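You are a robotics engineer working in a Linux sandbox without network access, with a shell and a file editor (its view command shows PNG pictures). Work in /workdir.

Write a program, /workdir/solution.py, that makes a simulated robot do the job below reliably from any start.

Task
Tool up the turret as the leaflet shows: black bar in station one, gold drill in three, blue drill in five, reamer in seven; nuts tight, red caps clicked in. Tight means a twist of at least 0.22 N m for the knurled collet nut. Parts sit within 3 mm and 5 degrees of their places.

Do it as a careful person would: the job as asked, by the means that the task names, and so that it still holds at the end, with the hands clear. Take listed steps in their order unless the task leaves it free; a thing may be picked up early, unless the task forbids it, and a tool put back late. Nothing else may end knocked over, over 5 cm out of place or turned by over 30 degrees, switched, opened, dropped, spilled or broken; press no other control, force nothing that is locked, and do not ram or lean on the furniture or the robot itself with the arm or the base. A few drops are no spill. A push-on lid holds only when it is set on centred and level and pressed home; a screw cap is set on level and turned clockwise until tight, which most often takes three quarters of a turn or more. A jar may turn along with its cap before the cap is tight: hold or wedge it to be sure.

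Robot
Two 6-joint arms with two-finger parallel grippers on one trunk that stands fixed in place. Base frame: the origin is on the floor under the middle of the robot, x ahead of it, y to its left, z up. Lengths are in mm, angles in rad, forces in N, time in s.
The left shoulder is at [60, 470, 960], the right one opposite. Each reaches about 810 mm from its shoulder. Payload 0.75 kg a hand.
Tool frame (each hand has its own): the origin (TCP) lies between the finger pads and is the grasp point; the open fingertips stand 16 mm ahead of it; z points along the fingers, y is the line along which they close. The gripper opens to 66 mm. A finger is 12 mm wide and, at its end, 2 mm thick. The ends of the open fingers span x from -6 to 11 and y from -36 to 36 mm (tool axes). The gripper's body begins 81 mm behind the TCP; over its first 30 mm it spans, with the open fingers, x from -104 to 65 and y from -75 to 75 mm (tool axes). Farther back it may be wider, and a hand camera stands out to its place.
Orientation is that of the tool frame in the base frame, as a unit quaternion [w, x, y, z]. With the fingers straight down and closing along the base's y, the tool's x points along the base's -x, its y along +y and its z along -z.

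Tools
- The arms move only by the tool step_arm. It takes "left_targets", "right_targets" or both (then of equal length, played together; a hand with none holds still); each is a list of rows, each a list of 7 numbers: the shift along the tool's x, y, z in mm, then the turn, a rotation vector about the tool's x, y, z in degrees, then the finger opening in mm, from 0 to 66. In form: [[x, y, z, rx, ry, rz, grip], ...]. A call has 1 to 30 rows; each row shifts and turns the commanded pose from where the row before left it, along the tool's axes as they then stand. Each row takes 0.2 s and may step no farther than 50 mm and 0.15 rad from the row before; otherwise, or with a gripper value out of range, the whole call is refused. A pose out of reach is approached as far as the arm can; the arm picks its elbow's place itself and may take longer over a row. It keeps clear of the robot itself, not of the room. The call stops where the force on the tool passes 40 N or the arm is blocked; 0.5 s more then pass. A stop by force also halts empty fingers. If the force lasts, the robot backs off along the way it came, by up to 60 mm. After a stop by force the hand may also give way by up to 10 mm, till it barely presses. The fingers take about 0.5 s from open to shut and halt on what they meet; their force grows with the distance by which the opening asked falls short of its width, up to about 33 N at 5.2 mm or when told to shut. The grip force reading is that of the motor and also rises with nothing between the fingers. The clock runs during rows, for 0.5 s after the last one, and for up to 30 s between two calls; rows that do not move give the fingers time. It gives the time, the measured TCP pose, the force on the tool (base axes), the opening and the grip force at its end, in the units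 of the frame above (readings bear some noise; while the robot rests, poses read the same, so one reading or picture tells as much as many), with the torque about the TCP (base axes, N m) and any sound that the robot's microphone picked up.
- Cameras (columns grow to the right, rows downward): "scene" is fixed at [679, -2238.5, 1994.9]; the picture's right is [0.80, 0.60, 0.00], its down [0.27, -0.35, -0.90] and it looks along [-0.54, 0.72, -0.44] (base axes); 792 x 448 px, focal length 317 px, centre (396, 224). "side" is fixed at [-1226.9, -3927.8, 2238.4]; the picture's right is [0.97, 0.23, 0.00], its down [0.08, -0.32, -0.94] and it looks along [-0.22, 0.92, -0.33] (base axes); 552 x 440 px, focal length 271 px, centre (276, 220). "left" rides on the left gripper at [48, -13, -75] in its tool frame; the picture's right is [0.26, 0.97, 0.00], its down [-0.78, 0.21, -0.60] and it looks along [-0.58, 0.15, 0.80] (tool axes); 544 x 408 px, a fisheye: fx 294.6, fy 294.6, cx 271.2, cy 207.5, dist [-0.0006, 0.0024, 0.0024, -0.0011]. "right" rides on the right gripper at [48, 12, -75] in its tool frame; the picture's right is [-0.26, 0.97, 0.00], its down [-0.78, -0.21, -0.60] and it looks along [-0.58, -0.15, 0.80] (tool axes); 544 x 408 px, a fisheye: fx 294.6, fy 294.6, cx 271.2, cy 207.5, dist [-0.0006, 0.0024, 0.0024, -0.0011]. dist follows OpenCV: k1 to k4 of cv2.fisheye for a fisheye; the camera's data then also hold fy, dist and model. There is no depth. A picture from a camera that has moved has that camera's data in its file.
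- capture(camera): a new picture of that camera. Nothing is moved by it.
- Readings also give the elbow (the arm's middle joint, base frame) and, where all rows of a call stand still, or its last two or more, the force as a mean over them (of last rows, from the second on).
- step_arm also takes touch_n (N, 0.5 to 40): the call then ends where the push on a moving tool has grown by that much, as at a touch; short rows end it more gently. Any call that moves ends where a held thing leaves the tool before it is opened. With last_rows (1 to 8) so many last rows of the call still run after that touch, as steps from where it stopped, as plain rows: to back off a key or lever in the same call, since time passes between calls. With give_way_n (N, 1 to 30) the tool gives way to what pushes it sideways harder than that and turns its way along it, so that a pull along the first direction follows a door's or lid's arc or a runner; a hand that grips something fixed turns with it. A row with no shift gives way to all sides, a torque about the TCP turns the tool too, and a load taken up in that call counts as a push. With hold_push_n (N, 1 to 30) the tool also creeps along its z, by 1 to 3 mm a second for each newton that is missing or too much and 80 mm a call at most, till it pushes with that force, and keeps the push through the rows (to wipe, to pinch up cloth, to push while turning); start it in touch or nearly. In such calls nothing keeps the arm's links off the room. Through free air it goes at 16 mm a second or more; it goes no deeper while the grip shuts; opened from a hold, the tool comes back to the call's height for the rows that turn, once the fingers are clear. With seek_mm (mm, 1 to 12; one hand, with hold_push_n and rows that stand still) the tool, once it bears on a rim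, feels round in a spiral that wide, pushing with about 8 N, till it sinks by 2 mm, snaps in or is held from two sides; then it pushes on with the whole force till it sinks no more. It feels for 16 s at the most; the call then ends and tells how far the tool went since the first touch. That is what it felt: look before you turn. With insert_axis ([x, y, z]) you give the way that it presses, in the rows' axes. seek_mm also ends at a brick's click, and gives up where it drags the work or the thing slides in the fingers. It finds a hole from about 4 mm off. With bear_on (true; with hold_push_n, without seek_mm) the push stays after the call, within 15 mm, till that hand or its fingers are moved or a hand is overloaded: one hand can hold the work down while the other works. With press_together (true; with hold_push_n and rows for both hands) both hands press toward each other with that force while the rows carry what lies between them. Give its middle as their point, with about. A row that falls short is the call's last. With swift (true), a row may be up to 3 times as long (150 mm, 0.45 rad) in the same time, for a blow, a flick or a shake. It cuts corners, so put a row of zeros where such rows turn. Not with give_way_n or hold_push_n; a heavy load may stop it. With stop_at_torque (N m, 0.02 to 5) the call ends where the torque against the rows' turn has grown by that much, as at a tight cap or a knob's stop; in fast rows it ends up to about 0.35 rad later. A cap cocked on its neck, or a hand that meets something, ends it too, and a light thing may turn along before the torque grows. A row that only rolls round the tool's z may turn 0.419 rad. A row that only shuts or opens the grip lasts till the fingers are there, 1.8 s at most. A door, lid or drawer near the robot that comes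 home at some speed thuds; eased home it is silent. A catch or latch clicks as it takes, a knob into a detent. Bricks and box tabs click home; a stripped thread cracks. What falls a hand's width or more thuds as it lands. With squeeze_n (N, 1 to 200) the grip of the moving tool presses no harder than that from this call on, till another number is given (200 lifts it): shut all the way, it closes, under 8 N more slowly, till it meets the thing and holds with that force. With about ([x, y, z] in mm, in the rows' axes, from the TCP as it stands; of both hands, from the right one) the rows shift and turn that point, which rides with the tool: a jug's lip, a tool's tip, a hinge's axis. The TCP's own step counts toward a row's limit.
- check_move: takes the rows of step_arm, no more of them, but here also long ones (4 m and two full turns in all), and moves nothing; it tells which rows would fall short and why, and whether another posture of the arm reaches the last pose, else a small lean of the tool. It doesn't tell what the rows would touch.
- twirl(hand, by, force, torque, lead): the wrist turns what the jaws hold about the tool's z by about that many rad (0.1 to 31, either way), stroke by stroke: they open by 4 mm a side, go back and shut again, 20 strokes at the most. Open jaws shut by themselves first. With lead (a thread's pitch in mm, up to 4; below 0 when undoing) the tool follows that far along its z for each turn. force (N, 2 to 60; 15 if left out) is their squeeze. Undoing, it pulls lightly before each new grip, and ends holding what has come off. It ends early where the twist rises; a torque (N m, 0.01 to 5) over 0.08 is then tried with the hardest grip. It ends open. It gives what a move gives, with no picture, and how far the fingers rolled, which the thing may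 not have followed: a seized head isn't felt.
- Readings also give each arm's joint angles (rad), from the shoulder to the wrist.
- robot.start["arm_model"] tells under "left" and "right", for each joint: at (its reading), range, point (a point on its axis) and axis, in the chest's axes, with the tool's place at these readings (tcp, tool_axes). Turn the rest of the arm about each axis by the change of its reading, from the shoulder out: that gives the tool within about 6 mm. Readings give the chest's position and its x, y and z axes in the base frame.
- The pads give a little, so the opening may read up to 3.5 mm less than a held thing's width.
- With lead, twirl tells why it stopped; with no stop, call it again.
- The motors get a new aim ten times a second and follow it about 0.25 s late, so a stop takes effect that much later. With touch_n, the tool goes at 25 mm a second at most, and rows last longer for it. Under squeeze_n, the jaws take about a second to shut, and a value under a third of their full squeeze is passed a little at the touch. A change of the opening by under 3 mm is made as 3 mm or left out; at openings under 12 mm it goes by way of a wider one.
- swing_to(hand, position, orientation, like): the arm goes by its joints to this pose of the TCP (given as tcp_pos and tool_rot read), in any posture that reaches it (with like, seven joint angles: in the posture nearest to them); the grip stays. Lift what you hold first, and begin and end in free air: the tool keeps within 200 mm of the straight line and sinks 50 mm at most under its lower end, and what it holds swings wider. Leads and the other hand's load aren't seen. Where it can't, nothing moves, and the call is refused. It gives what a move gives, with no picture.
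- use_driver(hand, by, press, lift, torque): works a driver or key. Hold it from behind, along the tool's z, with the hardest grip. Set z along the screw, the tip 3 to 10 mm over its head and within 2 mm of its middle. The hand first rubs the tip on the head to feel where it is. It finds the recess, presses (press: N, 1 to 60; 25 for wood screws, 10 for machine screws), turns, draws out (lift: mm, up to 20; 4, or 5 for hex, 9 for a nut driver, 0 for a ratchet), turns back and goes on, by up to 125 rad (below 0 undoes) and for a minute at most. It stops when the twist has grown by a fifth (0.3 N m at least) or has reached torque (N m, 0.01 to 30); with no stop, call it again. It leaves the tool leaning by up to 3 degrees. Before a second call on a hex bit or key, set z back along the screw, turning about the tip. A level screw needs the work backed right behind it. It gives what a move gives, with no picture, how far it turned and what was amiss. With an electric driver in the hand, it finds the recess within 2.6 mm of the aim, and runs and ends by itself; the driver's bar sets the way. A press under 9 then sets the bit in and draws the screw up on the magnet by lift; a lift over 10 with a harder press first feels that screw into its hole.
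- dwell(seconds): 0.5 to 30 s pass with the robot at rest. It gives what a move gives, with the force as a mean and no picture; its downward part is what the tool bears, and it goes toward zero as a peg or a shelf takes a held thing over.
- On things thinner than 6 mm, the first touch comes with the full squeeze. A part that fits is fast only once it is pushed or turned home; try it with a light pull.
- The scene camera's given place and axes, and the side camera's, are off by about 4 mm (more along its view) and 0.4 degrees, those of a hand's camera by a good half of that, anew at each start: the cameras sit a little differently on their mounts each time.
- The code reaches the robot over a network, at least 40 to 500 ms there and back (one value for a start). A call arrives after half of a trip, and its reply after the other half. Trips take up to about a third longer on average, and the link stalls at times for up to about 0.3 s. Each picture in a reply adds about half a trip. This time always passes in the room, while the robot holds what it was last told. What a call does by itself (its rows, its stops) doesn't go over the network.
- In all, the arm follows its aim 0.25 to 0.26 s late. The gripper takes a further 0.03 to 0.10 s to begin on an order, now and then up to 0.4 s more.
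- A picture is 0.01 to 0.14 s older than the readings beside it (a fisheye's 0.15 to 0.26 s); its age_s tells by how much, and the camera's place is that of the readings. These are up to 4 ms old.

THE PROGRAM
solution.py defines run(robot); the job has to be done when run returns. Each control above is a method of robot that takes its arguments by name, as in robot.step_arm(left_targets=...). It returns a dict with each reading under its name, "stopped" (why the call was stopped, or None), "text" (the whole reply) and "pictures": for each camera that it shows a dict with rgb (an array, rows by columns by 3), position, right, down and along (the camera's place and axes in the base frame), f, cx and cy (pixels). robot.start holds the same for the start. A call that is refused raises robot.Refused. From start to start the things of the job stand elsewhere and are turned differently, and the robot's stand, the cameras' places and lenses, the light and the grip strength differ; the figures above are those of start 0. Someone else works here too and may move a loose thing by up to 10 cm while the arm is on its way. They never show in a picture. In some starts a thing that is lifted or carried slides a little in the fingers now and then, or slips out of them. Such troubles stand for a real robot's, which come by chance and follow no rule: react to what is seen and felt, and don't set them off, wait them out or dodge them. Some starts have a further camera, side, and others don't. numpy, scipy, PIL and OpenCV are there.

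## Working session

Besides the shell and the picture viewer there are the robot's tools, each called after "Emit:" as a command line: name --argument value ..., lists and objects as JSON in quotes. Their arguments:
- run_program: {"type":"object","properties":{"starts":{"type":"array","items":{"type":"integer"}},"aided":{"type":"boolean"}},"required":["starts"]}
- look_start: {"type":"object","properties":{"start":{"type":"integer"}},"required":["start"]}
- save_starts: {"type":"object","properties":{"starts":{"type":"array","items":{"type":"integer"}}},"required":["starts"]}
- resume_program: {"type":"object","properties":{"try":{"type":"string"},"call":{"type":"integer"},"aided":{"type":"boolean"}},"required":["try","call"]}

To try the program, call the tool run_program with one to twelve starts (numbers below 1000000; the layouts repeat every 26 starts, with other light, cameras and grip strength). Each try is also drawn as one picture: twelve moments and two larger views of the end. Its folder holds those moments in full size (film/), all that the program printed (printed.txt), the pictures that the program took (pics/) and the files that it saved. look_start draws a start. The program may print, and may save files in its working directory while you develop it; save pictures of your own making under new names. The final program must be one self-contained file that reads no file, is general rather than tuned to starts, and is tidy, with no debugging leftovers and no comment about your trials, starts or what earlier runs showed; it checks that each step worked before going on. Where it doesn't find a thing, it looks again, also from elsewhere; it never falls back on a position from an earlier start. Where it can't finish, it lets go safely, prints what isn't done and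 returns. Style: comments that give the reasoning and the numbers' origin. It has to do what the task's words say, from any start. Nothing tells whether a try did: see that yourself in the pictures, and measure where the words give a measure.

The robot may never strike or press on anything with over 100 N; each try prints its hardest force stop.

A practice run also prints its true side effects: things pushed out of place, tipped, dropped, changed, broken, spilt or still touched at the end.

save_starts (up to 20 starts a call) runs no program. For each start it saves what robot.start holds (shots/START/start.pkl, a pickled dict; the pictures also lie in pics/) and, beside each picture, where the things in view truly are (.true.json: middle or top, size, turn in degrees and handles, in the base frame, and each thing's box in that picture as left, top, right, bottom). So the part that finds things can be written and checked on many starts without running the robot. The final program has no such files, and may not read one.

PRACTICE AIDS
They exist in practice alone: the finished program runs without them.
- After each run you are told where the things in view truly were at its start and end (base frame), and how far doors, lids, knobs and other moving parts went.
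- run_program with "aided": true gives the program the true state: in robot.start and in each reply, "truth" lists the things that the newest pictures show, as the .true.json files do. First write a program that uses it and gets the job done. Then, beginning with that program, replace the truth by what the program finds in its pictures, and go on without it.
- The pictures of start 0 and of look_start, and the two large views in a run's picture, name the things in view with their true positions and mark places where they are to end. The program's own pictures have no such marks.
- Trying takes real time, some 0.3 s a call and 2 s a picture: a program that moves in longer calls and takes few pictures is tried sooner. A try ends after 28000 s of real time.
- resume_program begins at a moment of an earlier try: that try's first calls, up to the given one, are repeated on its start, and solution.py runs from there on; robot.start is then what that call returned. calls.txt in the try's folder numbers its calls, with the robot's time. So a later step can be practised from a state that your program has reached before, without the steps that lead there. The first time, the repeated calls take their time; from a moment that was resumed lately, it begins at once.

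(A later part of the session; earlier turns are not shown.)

```bash
cd /workdir && wc -l src/*.py && cat src/a_geom.py src/b_vision.py
```

```text
   259 src/a_geom.py
   242 src/b_vision.py
   219 src/c_bench.py
   124 src/d_parts.py
   111 src/e_room.py
   260 src/f_rig.py
   265 src/g_find.py
   212 src/h_eyes.py
   260 src/i_plan.py
   388 src/j_hands.py
   272 src/k_job.py
  2612 total
import math
from functools import cached_property, lru_cache

import cv2
import numpy as np
from scipy.spatial.transform import Rotation

# Lengths are in mm and angles in rad, in the robot's base frame, unless a name says otherwise.
HANDS = ("left", "right")
OTHER = {"left": "right", "right": "left"}
UP = np.array([0.0, 0.0, 1.0])
DEG = math.pi / 180


# ---------------------------------------------------------------------------------- geometry
def norm(v):
    return math.sqrt(float(np.dot(v, v)))


def unit(v):
    return np.asarray(v, float) / (norm(v) + 1e-12)


def cross(a, b):
    a, b = np.asarray(a), np.asarray(b)
    return np.stack([a[..., 1] * b[..., 2] - a[..., 2] * b[..., 1],
                     a[..., 2] * b[..., 0] - a[..., 0] * b[..., 2],
                     a[..., 0] * b[..., 1] - a[..., 1] * b[..., 0]], -1)


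def wrap(a):
    return (a + math.pi) % (2 * math.pi) - math.pi


def angle_between(a, b):
    return math.atan2(norm(cross(a, b)), float(np.dot(a, b)))


def turn(w):
    """The rotation matrix of a rotation vector."""
    return cv2.Rodrigues(np.asarray(w, float))[0]


def turn_of(R):
    return Rotation.from_matrix(R).as_rotvec()


def turn_onto(a, b):
    """The least rotation that takes direction a to direction b."""
    axis = cross(a, b)
    return turn((unit(axis) if norm(axis) > 1e-9 else across(a)[0]) * angle_between(a, b))


def about_z(a):
    c, s = math.cos(a), math.sin(a)
    return np.array([[c, -s, 0], [s, c, 0], [0, 0, 1.0]])


def about_y(a):
    c, s = math.cos(a), math.sin(a)
    return np.array([[c, 0, s], [0, 1.0, 0], [-s, 0, c]])


def across(axis):
    """Two unit vectors square to the axis and to each other."""
    u = unit(cross(UP if abs(axis[2]) < 0.9 else [0, 1.0, 0], axis))
    return u, cross(axis, u)


def heading(v):
    return math.atan2(v[1], v[0])


def flat(a):
    return np.array([math.cos(a), math.sin(a), 0.0])


class Pose:
    """A rigid frame: p is its origin, the columns of R are its axes."""

    def __init__(self, p, R=None):
        self.p = np.array(p, float)
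        self.R = np.eye(3) if R is None else R

    def __matmul__(self, other):
        return Pose(self.p + self.R @ other.p, self.R @ other.R)

    def __call__(self, points):
        return np.asarray(points, float) @ self.R.T + self.p

    def inv(self):
        return Pose(-self.R.T @ self.p, self.R.T)

    def shifted(self, d):
        return Pose(self.p + d, self.R)

    def nudged(self, step):
        """Shifted by step[:3] and turned about its own origin by the rotation vector step[3:]."""
        return Pose(self.p + step[:3], turn(step[3:]) @ self.R)

    def turned(self, R, centre):
        return Pose(centre + R @ (self.p - centre), R @ self.R)

    def step_to(self, other):
        return np.r_[other.p - self.p, turn_of(other.R @ self.R.T)]


def aimed(towards, lean):
    """Tool axes with the fingers down, leaning so that they point towards that heading.

    The fingers close level. With a lean above 0 the camera is under the hand.
    """
    return about_z(towards) @ about_y(-lean) @ np.diag([-1.0, 1.0, -1.0])


# -------------------------------------------------------------------------------- kinematics
# The links of robot.start["arm_model"], folded back to zero joint angles: a shoulder, an offset
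# elbow and a wrist whose three axes meet. The arms are mirror images, hence the sign.
UPPER_ARM = np.array([59.6, 0.0, 300.0])
FOREARM, WRIST_TO_TCP = 300.0, 199.7
MIRROR = {"left": -1, "right": 1}
SHOULDER = {"left": np.array([60.0, 470.0, 960.0]), "right": np.array([60.0, -470.0, 960.0])}
REAL_JOINTS = [0, 1, 3, 4, 5, 6]  # the third of the seven readings is no joint
# Plans keep within the joints' ranges less a reserve, which is for the corrections on the way. The
# elbow and the wrist also keep from going straight, where a small move needs a large one of a joint.
JOINT_LOW = np.array([-1.9, -1.7, 0.38, -2.9, 0.20, -2.97])
JOINT_HIGH = np.array([1.9, 1.18, 2.95, 2.9, 2.14, 2.97])
JOINT_RESERVE = np.array([0.07, 0.07, 0.15, 0.07, 0.07, 0.07])


def links(hand, q):
    """The tool's pose, the joints' places (shoulder, elbow, wrist) and their six axes."""
    s = MIRROR[hand]
    R1 = about_z(s * q[0])
    R2 = R1 @ about_y(q[1])
    R3 = R2 @ about_y(q[2])
    R4 = R3 @ about_z(s * q[3])
    R6 = R4 @ about_y(q[4]) @ about_z(s * q[5])
    elbow = SHOULDER[hand] + R2 @ UPPER_ARM
    wrist = elbow + R3[:, 2] * FOREARM
    axes = np.array([s * UP, R1[:, 1], R1[:, 1], s * R3[:, 2], R4[:, 1], s * R6[:, 2]])
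    return Pose(wrist + R6[:, 2] * WRIST_TO_TCP, R6), np.array([SHOULDER[hand], elbow, wrist]), axes


def forward(hand, q):
    return links(hand, q)[0]


def jacobian(hand, q, point=None):
    """Shift of the point (the TCP if none is given) and turn of the tool for each joint."""
    tool, places, axes = links(hand, q)
    lever = (tool.p if point is None else point) - places[[0, 0, 1, 2, 2, 2]]
    return np.hstack([cross(axes, lever), axes]).T


def inverse(hand, pose):
    """The joint angles for a tool pose, elbow up and wrist bent down; None if it is too far."""
    s = MIRROR[hand]
    w = pose.p - pose.R[:, 2] * WRIST_TO_TCP - SHOULDER[hand]
    upper, offset = norm(UPPER_ARM), math.atan2(UPPER_ARM[0], UPPER_ARM[2])
    c = (w @ w - upper ** 2 - FOREARM ** 2) / (2 * upper * FOREARM)
    if abs(c) > 1:
        return None
    bend = math.acos(c)
    swing = heading(w)
    lift = (math.atan2(math.hypot(w[0], w[1]), w[2]) - offset
            - math.atan2(FOREARM * math.sin(bend), upper + FOREARM * c))
    M = (about_z(swing) @ about_y(lift + bend + offset)).T @ pose.R
    return np.array([s * swing, lift, bend + offset, s * math.atan2(M[1, 2], M[0, 2]),
                     math.acos(max(-1.0, min(1.0, M[2, 2]))), s * math.atan2(M[2, 1], -M[2, 0])])


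def joint_room(q):
    """How far the nearest joint is from the end of its usable range; below 0 outside it."""
    return -1.0 if q is None else float(min((q - JOINT_LOW).min(), (JOINT_HIGH - q).min()))


def beyond_reserve(q):
    return q is None or bool(((q < JOINT_LOW - JOINT_RESERVE) | (q > JOINT_HIGH + JOINT_RESERVE)).any())


# ------------------------------------------------------------------------------------ solids
class Prism:
    """An upright convex prism; corners go counter-clockwise in the frame of the pose."""

    def __init__(self, name, pose, corners, low, high):
        self.name, self.pose, self.low, self.high = name, pose, low, high
        self.corners = np.asarray(corners, float)
        sides = np.roll(self.corners, -1, 0) - self.corners
        out = np.c_[sides[:, 1], -sides[:, 0], np.zeros(len(sides))]
        out /= np.linalg.norm(out, axis=1)[:, None]
        self.normals = np.vstack([out, UP, -UP]) @ pose.R.T
        self.offsets = np.r_[(out[:, :2] * self.corners).sum(1), high, -low] + self.normals @ pose.p
        middle = self.corners.mean(0)
        self.centre = pose([*middle, (low + high) / 2])
        self.reach = math.hypot(np.linalg.norm(self.corners - middle, axis=1).max(), (high - low) / 2)

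    def distance(self, points):
        d = points @ self.normals.T - self.offsets
        side, top = d[..., :-2].max(-1), d[..., -2:].max(-1)
        return np.where((side > 0) & (top > 0), np.hypot(side, top), np.maximum(side, top))

    def hides(self, eye, points, grow=0.0):
        """Whether the line from the eye to each point passes through the solid."""
        gap = self.offsets + grow - self.normals @ eye
        rate = (points - eye) @ self.normals.T
        t = gap / np.where(np.abs(rate) < 1e-9, 1e-9, rate)
        enter = np.where(rate < 0, t, 0).max(-1)
        leave = np.where(rate >= 0, t, 1).min(-1)
        return np.maximum(enter, 0) < np.minimum(leave, 1)


class Rod:
    """A cylinder from the foot along the axis."""

    def __init__(self, name, foot, axis, length, radius):
        self.name, self.foot, self.axis, self.length, self.radius = name, foot, axis, length, radius
        self.centre = foot + axis * length / 2
        self.reach = math.hypot(radius, length / 2)

    def distance(self, points):
        d = points - self.centre
        along = d @ self.axis
        side = np.sqrt(np.maximum((d * d).sum(-1) - along ** 2, 0)) - self.radius
        end = np.abs(along) - self.length / 2
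        return np.where((side > 0) & (end > 0), np.hypot(side, end), np.maximum(side, end))

    def hides(self, eye, points, grow=0.0):
        e, d = eye - self.centre, points - eye
        e_along, d_along = e @ self.axis, d @ self.axis
        d_along = np.where(np.abs(d_along) < 1e-9, 1e-9, d_along)
        a = np.maximum((d * d).sum(-1) - d_along ** 2, 1e-9)
        b = d @ e - d_along * e_along
        disc = b * b - a * (e @ e - e_along ** 2 - (self.radius + grow) ** 2)
        root = np.sqrt(np.maximum(disc, 0))
        half = self.length / 2 + grow
        t1, t2 = (-half - e_along) / d_along, (half - e_along) / d_along
        enter = np.maximum(np.maximum((-b - root) / a, np.minimum(t1, t2)), 0)
        leave = np.minimum(np.minimum((-b + root) / a, np.maximum(t1, t2)), 1)
        return (disc > 0) & (enter < leave)


def rectangle(x0, x1, y0, y1):
    return [(x0, y0), (x1, y0), (x1, y1), (x0, y1)]


def hidden(solids, eye, points, grow=0.0):
    out = np.zeros(points.shape[:-1], bool)
    if out.size == 0:
        return out
    cloud = points.reshape(-1, 3)
    middle = cloud.mean(0)
    spread = np.sqrt(((cloud - middle) ** 2).sum(1).max())
    sight = middle - eye
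    for solid in solids:
        t = min(1.0, max(0.0, (solid.centre - eye) @ sight / (sight @ sight)))
        if norm(eye + t * sight - solid.centre) < solid.reach + spread + 2 * abs(grow):
            out |= solid.hides(eye, points, grow)
    return out


# ------------------------------------------------------------------------------------ camera
# Where each camera is meant to sit on its hand: the figures of the robot's description, with one
# more digit from the pictures' own data.
MOUNTS = {hand: Pose([47.75, 12.65 * s, -74.5], Rotation.from_matrix(np.array(
    [[-0.2567 * s, 0.9665, 0], [-0.7751, -0.2060 * s, -0.5972], [-0.5773, -0.1532 * s, 0.8020]]).T).as_matrix())
    for hand, s in MIRROR.items()}


class Lens:
    """OpenCV's fisheye model, in the camera's own axes (right, down, along)."""

    def __init__(self, picture):
        self.f = np.array([picture["f"], picture.get("fy", picture["f"])], float)
        self.c = np.array([picture["cx"], picture["cy"]], float)
        self.k = [float(k) for k in picture["dist"]]
        self.height, self.width = picture["rgb"].shape[:2]

    def _stretch(self, theta):
        t, k = theta * theta, self.k
        return 1 + t * (k[0] + t * (k[1] + t * (k[2] + t * k[3])))

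    def project(self, points):
        r = np.hypot(points[..., 0], points[..., 1]) + 1e-9
        theta = np.arctan2(r, points[..., 2])
        scale = theta * self._stretch(np.minimum(theta, 1.3)) / r
        return points[..., :2] * scale[..., None] * self.f + self.c

    def rays(self, pixels):
        d = (np.asarray(pixels, float) - self.c) / self.f
        bent = np.hypot(d[..., 0], d[..., 1]) + 1e-9
        theta = bent / self._stretch(bent / self._stretch(bent))
        return np.concatenate([d * (np.sin(theta) / bent)[..., None], np.cos(theta)[..., None]], -1)


def sample(image, pixels, how=cv2.INTER_LINEAR):
    """The image's values at an array of pixel places; 0 outside it."""
    places = np.ascontiguousarray(pixels, np.float32).reshape(-1, 2)
    count = len(places)
    padded = np.zeros((count // 1024 + 1, 1024, 2), np.float32)
    padded.reshape(-1, 2)[:count] = np.clip(places, -1e4, 1e4)
    values = cv2.remap(image, padded, None, how).reshape(padded.size // 2, -1)[:count]
    return values.reshape(pixels.shape[:-1] + image.shape[2:])


# One finger as convex pieces (blade, knuckle, foot), in tool axes with y counted outward from the
# jaw. Triangulated from the hand cameras' pictures, with the opening as the base line.
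TIP_BACK, TIP_FRONT, TIP_OUTER = np.array([(-1.1, 0, 16.3), (8.7, 0.05, 16.4), (8.55, 1.7, 16.8)])
BLADE_HEEL, BLADE_RIDGE = np.array([(-27.4, 7.3, -54.8), (14.0, 14.3, -11.2)])
FINGER_PIECES = [
    np.array([TIP_BACK, TIP_FRONT, TIP_OUTER, BLADE_HEEL, BLADE_RIDGE, (-24, 20, -55), (18, 5.5, -41), (20, 27, -41.5)]),
    np.array([(17.5 + 10 * math.cos(a), y, -49.5 + 10 * math.sin(a)) for y in (6.3, 26.8) for a in np.arange(12) / 1.9]),
    np.array([(x, y, z) for x, z in ((-27, -55), (22, -55), (26, -72), (-20, -78)) for y in (7, 29)], float)]


def finger_points(points, side, opening):
    return (points + [0, opening / 2, 0]) * [1, side, 1]


class View:
    """A hand camera's picture, with the camera's true pose as well as it is known."""

    def __init__(self, hand, picture, q, opening):
        self.hand, self.q, self.opening = hand, q, opening
        self.lens = Lens(picture)
        self.rgb = np.ascontiguousarray(picture["rgb"][..., :3], np.uint8)
        self.camera = self.tool = self.free = None
        self.blockers = []  # the other arm and the load, which hide what is behind them
        self.anchored = False

    @property
    def image(self):
        return smoothed(self)

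    @cached_property
    def blurred(self):
        return cv2.GaussianBlur(self.rgb, (0, 0), 1.0)

    def place(self, camera, mount):
        self.camera, self.tool = camera, camera @ mount.inv()

    def mask_fingers(self, mount, margin=4):
        """Marks as free the pixels that show neither a finger nor the lens's dark rim."""
        lens = self.lens
        free = np.zeros((lens.height, lens.width), np.uint8)
        cv2.circle(free, (round(lens.c[0]), round(lens.c[1])), round(1.04 * lens.f[0]), 1, -1)
        share = np.linspace(0, 1, 7)[:, None, None, None]
        for side in (-1, 1):
            for piece in FINGER_PIECES:
                corners = mount.inv()(finger_points(piece, side, self.opening))
                # Straight edges bow in a fisheye, so points along them go into the outline too.
                cloud = (corners[:, None] * share + corners[None] * (1 - share)).reshape(-1, 3)
                cv2.fillConvexPoly(free, cv2.convexHull(np.round(lens.project(cloud)).astype(np.int32)), 0)
        disc = cv2.getStructuringElement(cv2.MORPH_ELLIPSE, (2 * margin + 1, 2 * margin + 1))
        self.free = cv2.erode(free, disc, borderValue=0)

    def project(self, points, camera=None):
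        camera = camera or self.camera
        return self.lens.project((np.asarray(points, float) - camera.p) @ camera.R)

    def shows(self, points):
        return sample(self.free, self.project(points), cv2.INTER_NEAREST) > 0

    def on_level(self, pixels, z):
        rays = self.lens.rays(pixels) @ self.camera.R.T
        return self.camera.p + rays * ((z - self.camera.p[2]) / np.minimum(rays[..., 2], -1e-3))[..., None]


@lru_cache(maxsize=8)
def smoothed(view):
    """The picture without its grain. The root curve keeps edges between dark things in play."""
    return cv2.GaussianBlur(np.float32(255 * (np.arange(256) / 255) ** 0.75)[view.rgb], (0, 0), 0.7)


# ------------------------------------------------------------------------------ edge fitting
class Edges:
    """Points on a model's edges.

    way is the edge's direction; side leads from the edge into the darker surface, and is zero
    where either side may be the darker one.
    """

    def __init__(self, points, way, side=None):
        self.points, self.way = np.asarray(points, float), np.asarray(way, float)
        self.side = np.zeros_like(self.points) if side is None else np.asarray(side, float)

    def __len__(self):
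        return len(self.points)

    def __getitem__(self, keep):
        return Edges(self.points[keep], self.way[keep], self.side[keep])

    def moved(self, pose):
        return Edges(pose(self.points), self.way @ pose.R.T, self.side @ pose.R.T)

    @staticmethod
    def joined(many):
        return Edges(*(np.vstack([np.zeros((0, 3))] + [getattr(e, name) for e in many])
                       for name in ("points", "way", "side")))

    @staticmethod
    def line(a, b, spacing, side=(0, 0, 0)):
        a, b = np.asarray(a, float), np.asarray(b, float)
        n = max(2, round(norm(b - a) / spacing))
        share = (np.arange(n)[:, None] + 0.5) / n
        return Edges(a + share * (b - a), np.tile(unit(b - a), (n, 1)), np.tile(side, (n, 1)))

    @staticmethod
    def circle(centre, radius, count, dark_inside=0, axis=UP):
        u, v = across(axis)
        a = np.arange(count)[:, None] * 2 * math.pi / count
        out = np.cos(a) * u + np.sin(a) * v
        return Edges(centre + radius * out, np.cos(a) * v - np.sin(a) * u, -dark_inside * out)


def finger_edges(opening):
    """The edges of the fingers that stand out against what lies behind: end, back and ridge."""
    lines = []
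    for side in (-1, 1):
        inside = finger_points(np.array([4.0, 5.0, -7.0]), side, opening)
        for a, b, first, last in ((TIP_BACK, TIP_FRONT, 0.15, 0.85), (TIP_BACK, BLADE_HEEL, 0.03, 0.75),
                                  (TIP_OUTER, BLADE_RIDGE, 0.05, 0.95)):
            a, b = finger_points(a + np.outer([first, last], b - a), side, opening)
            lines.append(Edges.line(a, b, 1.0, inside - (a + b) / 2))
    return Edges.joined(lines)


def edge_frames(view, camera, edges):
    """Each point's pixel, the edge's normal there, and the shift along that normal for each mm."""
    pixels = view.project(edges.points, camera)
    slope = (view.project(edges.points[:, None] + 0.05 * np.eye(3), camera) - pixels[:, None]) / 0.05
    way = np.einsum("nk,nkd->nd", edges.way, slope)
    way /= np.linalg.norm(way, axis=1)[:, None] + 1e-9
    normal = np.c_[-way[:, 1], way[:, 0]]
    return pixels, normal, np.einsum("nkd,nd->nk", slope, normal)


def find_edges(view, camera, edges, reach, masked=True):
    """Looks across each model edge for the picture's edge, up to reach pixels each way.

    Returns its offset in pixels, a weight from 0 to 1, the pixels for each mm that the point
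    moves, and whether the point could be looked at.
    """
    pixels, normal, gain = edge_frames(view, camera, edges)
    steps = np.arange(-math.ceil(reach) - 2, math.ceil(reach) + 3, dtype=float)
    places = pixels[:, None] + steps[:, None] * normal[:, None]
    along = np.c_[normal[:, 1], -normal[:, 0]][:, None]
    profile = sum(sample(view.image, places + k * along) for k in (-1.0, 0.0, 1.0)) / 3
    change = (profile[:, 2:] - profile[:, :-2]) / 2
    strength = np.sqrt((change ** 2).mean(2))
    darker = np.sign((edges.side * gain).sum(1))[:, None]
    strength = np.where(darker * change.mean(2) > 0, 0, strength)
    free = view.free if masked else np.ones_like(view.free)
    clear = sample(free, places[:, 1:-1], cv2.INTER_NEAREST) > 0
    before, middle, after = strength[:, :-2], strength[:, 1:-1], strength[:, 2:]
    peak = (middle >= before) & (middle > after) & clear[:, 1:-1]
    # The root keeps a strong stray edge from outbidding the near one.
    merit = np.where(peak, np.sqrt(middle) * np.exp(-0.5 * (steps[2:-2] / (0.7 * reach)) ** 2), 0)
    rows, best = np.arange(len(pixels)), merit.argmax(1)
    a, b, c = before[rows, best], middle[rows, best], after[rows, best]
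    offset = steps[2:-2][best] + np.clip(0.5 * (a - c) / np.minimum(a - 2 * b + c, -1e-6), -0.5, 0.5)
    seen = clear[:, clear.shape[1] // 2]
    # Grain gives slopes of up to 1.5 levels a pixel; from 7.5 on an edge counts in full.
    weight = np.clip((b - 1.5) / 6, 0, 1) * (merit[rows, best] > 0) * seen
    return offset, weight, gain, seen


EDGE_NOISE = 1.0  # pixels; more than one point's scatter, as neighbours share their errors


def robust_step(rows, offset, weight, scale, prior, prior_step):
    """Least squares for rows @ step = offset with a prior, far points counting less and less.

    Returns the step, and the information matrix and vector that the edges alone give.
    """
    step = np.zeros(rows.shape[1])
    for width in (2 * scale, scale, scale):
        w = weight / (1 + ((offset - rows @ step) / width) ** 2) ** 2 / EDGE_NOISE ** 2
        information, vector = (rows.T * w) @ rows, (rows.T * w) @ offset
        step = np.linalg.solve(information + prior, vector + prior @ prior_step)
    return step, information, vector


def agreement(offset, weight, seen):
    """The share of the points in view that lie on an edge of the picture."""
    return float((np.minimum(2 * weight, 1) * np.exp(-0.5 * (offset / 0.9) ** 2)).sum() / max(seen.sum(), 1))


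def fit_camera(view, camera, doubt, edges, reaches, start=None, masked=True):
    """Moves the camera till the edges fall on those of its picture.

    Returns the pose, the edges' information about it, their agreement and how many were in view.
    """
    prior, fitted = np.linalg.inv(doubt), start or camera
    for reach in reaches:
        offset, weight, gain, seen = find_edges(view, fitted, edges, reach, masked)
        rows = -np.hstack([gain, cross(edges.points - fitted.p, gain)])
        step, information, vector = robust_step(rows, offset, weight, 0.4 * reach, prior, fitted.step_to(camera))
        fitted = fitted.nudged(step)
    pull = vector - information @ step
    return fitted, (information, pull), agreement(offset - rows @ step, weight, seen), int(seen.sum())
```

```bash
cd /workdir && cat src/c_bench.py src/d_parts.py
```

```text
# ------------------------------------------------------------------------------- the fixtures
# Measured from calibrated hand camera pictures, in the bench's frame: its origin is on the table
# under the turret's middle, and station one lies towards -x.
TURRET_TOP, TURRET_APOTHEM, STATION_CIRCLE, STATION_RADIUS = 62.0, 116.1, 83.0, 10.25
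HUB_RADIUS, HUB_TOP = 32.6, 65.3
OCTAGON = [TURRET_APOTHEM / math.cos(math.pi / 8) * flat((k + 0.5) * math.pi / 4)[:2] for k in range(8)]
# name: outline, top, holes, their radius
RACKS = {
    "holder rack": (rectangle(-45.3, 115.3, 164.8, 325.4), 43.6,
                    [(x, y) for x in (-5.1, 74.8) for y in (204.8, 284.7)], 10.8),
    "small rack": (rectangle(-137.1, -12.7, -414.4, -165.5), 22.0,
                   [(x, y) for x in (-44.4, -106.2) for y in (-196.7, -258.5, -320.3, -382.1)], 10.65),
    "tool rack": (rectangle(32.3, 87.8, -385.2, -164.5), 33.0, [], 0.0)}
TOOL_SLOTS = [np.array([60.0, y, 5.0]) for y in (-192.5, -247.5, -302.5, -357.5)]
TABLE = rectangle(-215, 480, -595, 595)
LEAFLET_WIDTH, LEAFLET_DEPTH, LEAFLET_HEIGHT = 420.0, 193.0, 265.0


def station(number):
    """The middle of a station's mouth; they count counter-clockwise from the front."""
    return TURRET_TOP * UP - STATION_CIRCLE * flat((number - 1) * math.pi / 4)


def fixture_solids(bench):
    return [Prism("turret", bench, OCTAGON, 0, TURRET_TOP),
            Prism("turret base", bench, rectangle(-100, 100, -100, 100), 0, 10),
            Rod("hub", bench(UP * TURRET_TOP), UP, HUB_TOP - TURRET_TOP, HUB_RADIUS)
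            ] + [Prism(name, bench, rack[0], 0, rack[1]) for name, rack in RACKS.items()]


def room_solids(bench, leaflet):
    """The bench with all that stands on and round it; leaflet is the middle of its front edge."""
    half, slope = LEAFLET_WIDTH / 2, math.hypot(LEAFLET_DEPTH, LEAFLET_HEIGHT)
    sheet = bench @ leaflet @ Pose(np.zeros(3), about_y(math.atan2(LEAFLET_DEPTH, LEAFLET_HEIGHT)))
    return fixture_solids(bench) + [
        Prism("leaflet", sheet, rectangle(-2, 30, -half, half), 0, slope),
        Prism("leaflet base", bench @ leaflet, rectangle(0, LEAFLET_DEPTH, -half, half), 0, 4),
        Prism("table", bench, TABLE, -60, 0),
        Prism("tool chest", bench, rectangle(-50, 500, 625, 1400), -700, 235)]


def outline(corners, z, bright_inside):
    lines = []
    for a, b in zip(corners, np.roll(corners, -1, 0)):
        way = unit([*(b - np.asarray(a)), 0])
        lines.append(Edges.line([*a, z] + 3 * way, [*b, z] - 3 * way, 6, bright_inside * cross(way, UP)))
    return Edges.joined(lines)


@lru_cache(maxsize=None)
def fixture_edges():
    edges = [outline(OCTAGON, TURRET_TOP, 0), Edges.circle(UP * HUB_TOP, HUB_RADIUS, 36, 1)]
    edges += [Edges.circle(station(n), STATION_RADIUS, 18, 1) for n in range(1, 9)]
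    for corners, top, holes, radius in RACKS.values():
        edges.append(outline(corners, top, 1))
        edges += [Edges.circle(np.array([*hole, top]), radius, 12, 1) for hole in holes]
    return Edges.joined(edges)


def visible_fixture_edges(view, bench, solids):
    edges = fixture_edges().moved(bench)
    eye = view.camera.p
    # The hub's near rim lies between two dark faces; only its far half is an edge of the picture.
    on_hub = np.abs(edges.points[:, 2] - bench.p[2] - HUB_TOP) < 0.5
    edges = edges[~(on_hub & (((eye - edges.points) * edges.side).sum(1) < 0))]
    edges = edges[view.shows(edges.points)]
    lifted = edges.points + 0.6 * UP
    return edges[~hidden(fixture_solids(bench), eye, lifted) & ~hidden(solids, eye, lifted, 2.0)]


def find_turret(view, top):
    """Looks for the ring of black station mouths, as it would lie on the level z = top.

    Returns the pixels of the mouths, their station numbers and the ring's middle; or None.
    """
    size = 1.5
    xs, ys = np.arange(150, 850, size), np.arange(-450, 450, size)
    grid = np.stack([*np.meshgrid(xs, ys, indexing="ij"), np.full((len(xs), len(ys)), top)], -1)
    pixels = view.project(grid)
    grey = sample(view.image, pixels).max(-1)
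    free = sample(view.free, pixels, cv2.INTER_NEAREST)
    # Closing with a disc wider than a mouth gives the brightness of the steel round it.
    around = cv2.morphologyEx(grey, cv2.MORPH_CLOSE, cv2.getStructuringElement(cv2.MORPH_ELLIPSE, (23, 23)))
    _, _, boxes, centres = cv2.connectedComponentsWithStats(((grey < 0.6 * around) & (free > 0)).astype(np.uint8))
    area = boxes[:, 4] * size ** 2 / (math.pi * STATION_RADIUS ** 2)
    fill, aspect = boxes[:, 4] / np.maximum(boxes[:, 2] * boxes[:, 3], 1), boxes[:, 2] / np.maximum(boxes[:, 3], 1)
    keep = (area > 0.5) & (area < 1.7) & (fill > 0.65) & (aspect > 0.65) & (aspect < 1.55)
    spots = np.c_[xs[0] + centres[keep, 1] * size, ys[0] + centres[keep, 0] * size] @ [1, 1j]
    ring = np.array([station(n)[:2] @ [1, 1j] for n in range(1, 9)])
    best = None
    for a in spots:
        for b in spots:
            for n in range(8):
                # Two spots taken as the next but one stations fix the ring's size and turn. The
                # camera's pose is some degrees off as yet, so both may be off too.
                scale = (b - a) / (ring[(n + 2) % 8] - ring[n])
                if not 0.85 < abs(scale) < 1.18 or abs(np.angle(scale)) > math.pi / 8:
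                    continue
                middle = a - scale * ring[n]
                gaps = np.abs(middle + scale * ring[:, None] - spots)
                hit = gaps.min(1) < 9
                merit = hit.sum() - gaps.min(1)[hit].mean() / 9
                if hit.sum() >= 5 and (best is None or merit > best[0]):
                    best = merit, spots[gaps.argmin(1)[hit]], np.flatnonzero(hit) + 1, middle
    if best is None:
        return None
    _, found, numbers, middle = best
    points = np.c_[found.real, found.imag, np.full(len(found), top)]
    return view.project(points), numbers, np.array([middle.real, middle.imag, top])


# -------------------------------------------------------------------------------- calibration
def spread(mm, degrees):
    return np.r_[np.broadcast_to(mm, 3), np.broadcast_to(degrees, 3) * DEG]


class Calibration:
    """Where hands, cameras and bench truly are, from every picture that shows the fixtures.

    The readings come from the motors. What they are off by is, to about 0.1 degrees and 0.3 mm,
    a fixed angle at each joint. Each arm thus has 18 unknowns: six joint offsets, the camera's
    place on its mount and the arm's on the trunk. The bench has four: its place and its turn.
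    So that what has been found stays valid, the bench is kept where it was first seen, and what
    is learnt of its place moves the robot instead.
    """

    ARM_DOUBT = np.r_[np.array([1.5, 1.0, 1.0, 4.0, 3.0, 4.0]) * DEG, spread([2, 2, 3], 0.3), spread(2.0, 0.3)]
    BENCH_DOUBT = np.array([500, 500, 30, 0.3])
    PICTURE_DOUBT = np.diag(spread(0.5, 0.12) ** 2)  # play in the joints, steps of their encoders

    def __init__(self):
        self.guess = np.zeros(40)
        self.x = np.zeros(40)
        self.prior = np.diag(np.r_[self.ARM_DOUBT, self.ARM_DOUBT, self.BENCH_DOUBT] ** -2.0)
        self.doubt = np.linalg.inv(self.prior)
        self.sightings = []
        self.mount_sightings = []
        self.bench = Pose(np.zeros(3))
        self.mounts, self.trunks = {}, {}
        self.update()

    def arm(self, hand):
        return self.x[18 * HANDS.index(hand):][:18]

    def put_bench(self, origin):
        self.x[36:39] = self.guess[36:39] = origin
        self.bench = Pose(origin)
        self.update()

    def update(self):
        robot = self.bench @ Pose(self.x[36:39], about_z(self.x[39])).inv()
        for hand in HANDS:
            error = self.arm(hand)
            self.mounts[hand] = MOUNTS[hand].nudged(error[6:12])
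            self.trunks[hand] = robot @ Pose(error[12:15]) @ Pose(np.zeros(3)).turned(turn(error[15:]), SHOULDER[hand])

    def tool(self, hand, q):
        """The tool's true pose at these joint readings."""
        return self.trunks[hand] @ forward(hand, q + self.arm(hand)[:6])

    def camera(self, hand, q):
        """The camera's true pose, and how it moves against the bench with each unknown."""
        tool, mount, trunk = self.tool(hand, q), self.mounts[hand], self.trunks[hand]
        camera = tool @ mount
        J = np.zeros((6, 40))
        own = J[:, 18 * HANDS.index(hand):][:, :18]
        own[:, :6] = jacobian(hand, q + self.arm(hand)[:6], trunk.inv()(camera.p))
        own[:3, 6:9] = own[3:, 9:12] = tool.R
        own[:, 12:] = np.eye(6)
        own[:3, 15:] = cross(np.eye(3), camera.p - SHOULDER[hand]).T
        J[:3, 36:39] = -np.eye(3)
        J[:, 39] = -np.r_[cross(UP, camera.p - self.bench.p), UP]
        return camera, J

    def predict(self, hand, q):
        camera, J = self.camera(hand, q)
        return camera, J @ self.doubt @ J.T + self.PICTURE_DOUBT

    def add(self, hand, q, camera, information, pull):
        """Takes in a camera pose that was fitted to the fixtures."""
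        # Without its prior the fit would have ended here; a picture's own errors cap its weight.
        camera = camera.nudged(np.linalg.solve(information + np.diag(spread(30, 6) ** -2), pull))
        information = information @ np.linalg.inv(np.eye(6) + self.PICTURE_DOUBT @ information)
        self.sightings.append((hand, q, camera, information))
        # The first pictures were taken from all over; of the later ones the newest are enough.
        del self.sightings[40:-60]
        self.solve(4 if len(self.sightings) < 8 else 1)

    def add_mount(self, hand, mount, information):
        """Takes in a place of the camera that was fitted to the fingers."""
        floor = np.diag(spread(0.4, 0.3) ** 2)
        information = information @ np.linalg.inv(np.eye(6) + floor @ information)
        self.mount_sightings.append((hand, mount, information))
        self.solve(1)

    def solve(self, rounds):
        for _ in range(rounds):
            A, b = self.prior.copy(), self.prior @ (self.guess - self.x)
            for hand, q, seen, information in self.sightings:
                camera, J = self.camera(hand, q)
                miss = camera.step_to(seen)
                # A picture that was fitted wrongly must not drag the others along.
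                weight = 1.0 if len(self.sightings) < 8 else 1 / (1 + miss @ information @ miss / 25)
                A += weight * J.T @ information @ J
                b += weight * J.T @ information @ miss
            for hand, mount, information in self.mount_sightings:
                at = slice(18 * HANDS.index(hand) + 6, 18 * HANDS.index(hand) + 12)
                A[at, at] += information
                b[at] += information @ self.mounts[hand].step_to(mount)
            self.doubt = np.linalg.inv(A)
            self.x = self.x + self.doubt @ b
            self.update()

    def joints(self, hand, tool):
        """The joint readings at which the tool truly has this pose; None if it is too far."""
        q = inverse(hand, self.trunks[hand].inv() @ tool)
        return None if q is None else q - self.arm(hand)[:6]


# ---------------------------------------------------------------------------------- the parts
class Kind:
    """A turned part. Its own frame has the origin at the foot and z along the axis.

    sections lists, from the foot up, each one's top, its radius at the bottom and at the top.
    grips are the heights to hold it at, best first; coloured is the stretch that has its colour.
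    """

    def __init__(self, name, colour, sections, bore, grips, coloured=None):
        self.name, self.colour, self.bore, self.grips = name, colour, bore, grips
        tops = [top for top, _, _ in sections]
        self.sections = [(low, *section) for low, section in zip([0.0] + tops, sections)]
        self.length = tops[-1]
        self.coloured = coloured or (0.0, self.length)
        self.radius = max(r for _, _, r in sections)

    def radius_at(self, z):
        low, top, first, last = next((s for s in self.sections if z <= s[1]), self.sections[-1])
        return first + (last - first) * (z - low) / (top - low)

    def rods(self, pose):
        return [Rod(self.name, pose(UP * low), pose.R[:, 2], top - low, max(first, last))
                for low, top, first, last in self.sections]

    @cached_property
    def balls(self):
        out = []
        for low, top, first, last in self.sections:
            size = min(6.0, (top - low) / 2)
            ring = max(first, last) - size
            for z in np.linspace(low + size, top - size, math.ceil((top - low) / (1.6 * size))):
                out += [(*(ring * flat(a))[:2], z, size)
                        for a in np.linspace(0, 2 * math.pi, 1 + round(4.5 * ring / size), endpoint=False)]
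        return np.array(out)

    @cached_property
    def core(self):
        """Points that lie inside the outline from any side."""
        return np.array([UP * z + 0.55 * self.radius_at(z) * flat(1.7 * k)
                         for k, z in enumerate(np.linspace(self.coloured[0] + 3, self.coloured[1] - 3, 40))])

    def lying_axis(self, towards):
        """The axis of the part as it lies on its side, with its top end towards that heading."""
        slants = np.arange(50, 111) * DEG
        heights = [self.resting(about_y(a)[:, 2], np.zeros(3))(UP * self.balance)[2] for a in slants]
        return about_z(towards) @ about_y(slants[np.argmin(heights)])[:, 2]

    @cached_property
    def balance(self):
        """The height of its centre of mass."""
        return np.average([(low + top) / 2 for low, top, _, _ in self.sections],
                          weights=[(top - low) * (first + last) ** 2 for low, top, first, last in self.sections])

    def resting(self, axis, place):
        """The pose with this axis that has the middle over the place and the lowest point on its level."""
        R = about_z(heading(axis)) @ about_y(angle_between(UP, axis))
        lowest = min(z * R[2, 2] - r * abs(R[2, 0]) for low, top, first, last in self.sections
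                     for z, r in ((low, first), (top, last)))
        return Pose(place - R[:, 2] * [1, 1, 0] * self.length / 2 - UP * lowest, R)

    def edges(self, pose, eye, spacing=2.0):
        """The rims and the outline as they show from the eye, in the base frame."""
        eye = pose.inv()(eye)
        found = []
        for i, (low, top, first, last) in enumerate(self.sections):
            below = self.sections[i - 1][3] if i else 0.0
            above = self.sections[i + 1][2:] if i + 1 < len(self.sections) else (0.0, 0.0)
            # A rim shows where the part steps in, or where a chamfer begins.
            for z, r, next_r in ((low, first, below), (top, last, min(above))):
                if r > next_r + 1:
                    found.append(Edges.circle(UP * z, r, round(2 * math.pi * r / spacing)))
            # Where the line of sight grazes the section, be it a cylinder or a cone.
            grazing = (first + (last - first) * (eye[2] - low) / (top - low)) / (norm(eye[:2]) + 1e-9)
            if abs(grazing) < 0.95 and top - low > 3:
                for side in (-1, 1):
                    out = flat(heading(eye) + side * math.acos(grazing))
                    found.append(Edges.line(first * out + UP * (low + 1), last * out + UP * (top - 1), spacing))
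        if self.bore and eye[2] > self.length:
            found.append(Edges.circle(UP * self.length, self.bore, round(2 * math.pi * self.bore / spacing), 1))
        edges = Edges.joined(found)
        body = [Rod(self.name, UP * low, UP, top - low, min(first, last)) for low, top, first, last in self.sections]
        on_bore = edges.side.any(1)
        return edges[on_bore | ~hidden(body, eye, edges.points, -0.15)].moved(pose)


# Measured from close pictures; the diameters also by shutting the fingers on them.
BORING_HOLDER = Kind("boring holder", "black", [(36.5, 9.75, 9.75), (70, 22.8, 22.8)], 9.9, [54, 67, 19], (36.5, 70))
COLLET_HOLDER = Kind("collet holder", "steel", [(36.5, 9.75, 9.75), (53.8, 23, 23), (75.5, 15.9, 15.9)], 12.9, [65, 48, 74, 19])
SLEEVE = Kind("reducing sleeve", "brass", [(29, 9.5, 9.5), (39, 15, 15)], 6.2, [38.5, 34, 42])
COLLET = Kind("spring collet", "steel", [(28, 9.3, 12), (36.3, 12, 12), (38, 12, 10.7)], 6.2, [36, 39.5])
NUT = Kind("collet nut", "black", [(25.8, 21, 21)], 8.9, [15, 23])
CAP = Kind("red cap", "red", [(14.5, 9.0, 9.4), (26, 15.2, 15.2), (27.6, 15.2, 13.5)], 0, [25.5, 20.5, 29])
GOLD_DRILL = Kind("gold drill", "brass", [(108.5, 6, 6), (112, 6, 0.5)], 0, [52, 74, 100])
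BLACK_BAR = Kind("black bar", "black", [(98, 6, 6)], 0, [52, 70, 85])
REAMER = Kind("reamer", "steel", [(102, 6, 6)], 0, [52, 74, 95])
BLUE_DRILL = Kind("blue drill", "blue", [(74.5, 6, 6), (80, 6, 0.5)], 0, [52, 68])
TOOLS = [GOLD_DRILL, BLACK_BAR, REAMER, BLUE_DRILL]
KIT = 4 * [CAP] + 2 * [COLLET_HOLDER, COLLET, NUT, BORING_HOLDER, SLEEVE] + TOOLS
NUT_FOOT, TOOL_FOOT = 66.5, 50.5  # their heights on a collet holder, with the nut turned down


def chuck_of(tool):
    """A collet holder with its collet, tool and nut, which the nut makes one piece."""
    nut = (NUT_FOOT, NUT_FOOT + NUT.length)
    sections = [section[1:] for section in COLLET_HOLDER.sections[:2]] + [(nut[0], 15.9, 15.9), (nut[1], NUT.radius, NUT.radius)]
    sections += [(TOOL_FOOT + top, first, last) for _, top, first, last in tool.sections]
    return Kind(f"chuck with the {tool.name}", "black", sections, 0, [NUT_FOOT + 14], nut)


class Part:
    def __init__(self, kind, pose):
        self.kind = kind
        self.pose = pose  # None while it is held or lost
        self.grasp = None  # its pose in the frame of the tool that holds it
        self.step = None  # the step of the job that it has been fitted in

    @property
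    def middle(self):
        return self.pose(UP * self.kind.length / 2)

    def solids(self, pose=None):
        return self.kind.rods(pose or self.pose)
```

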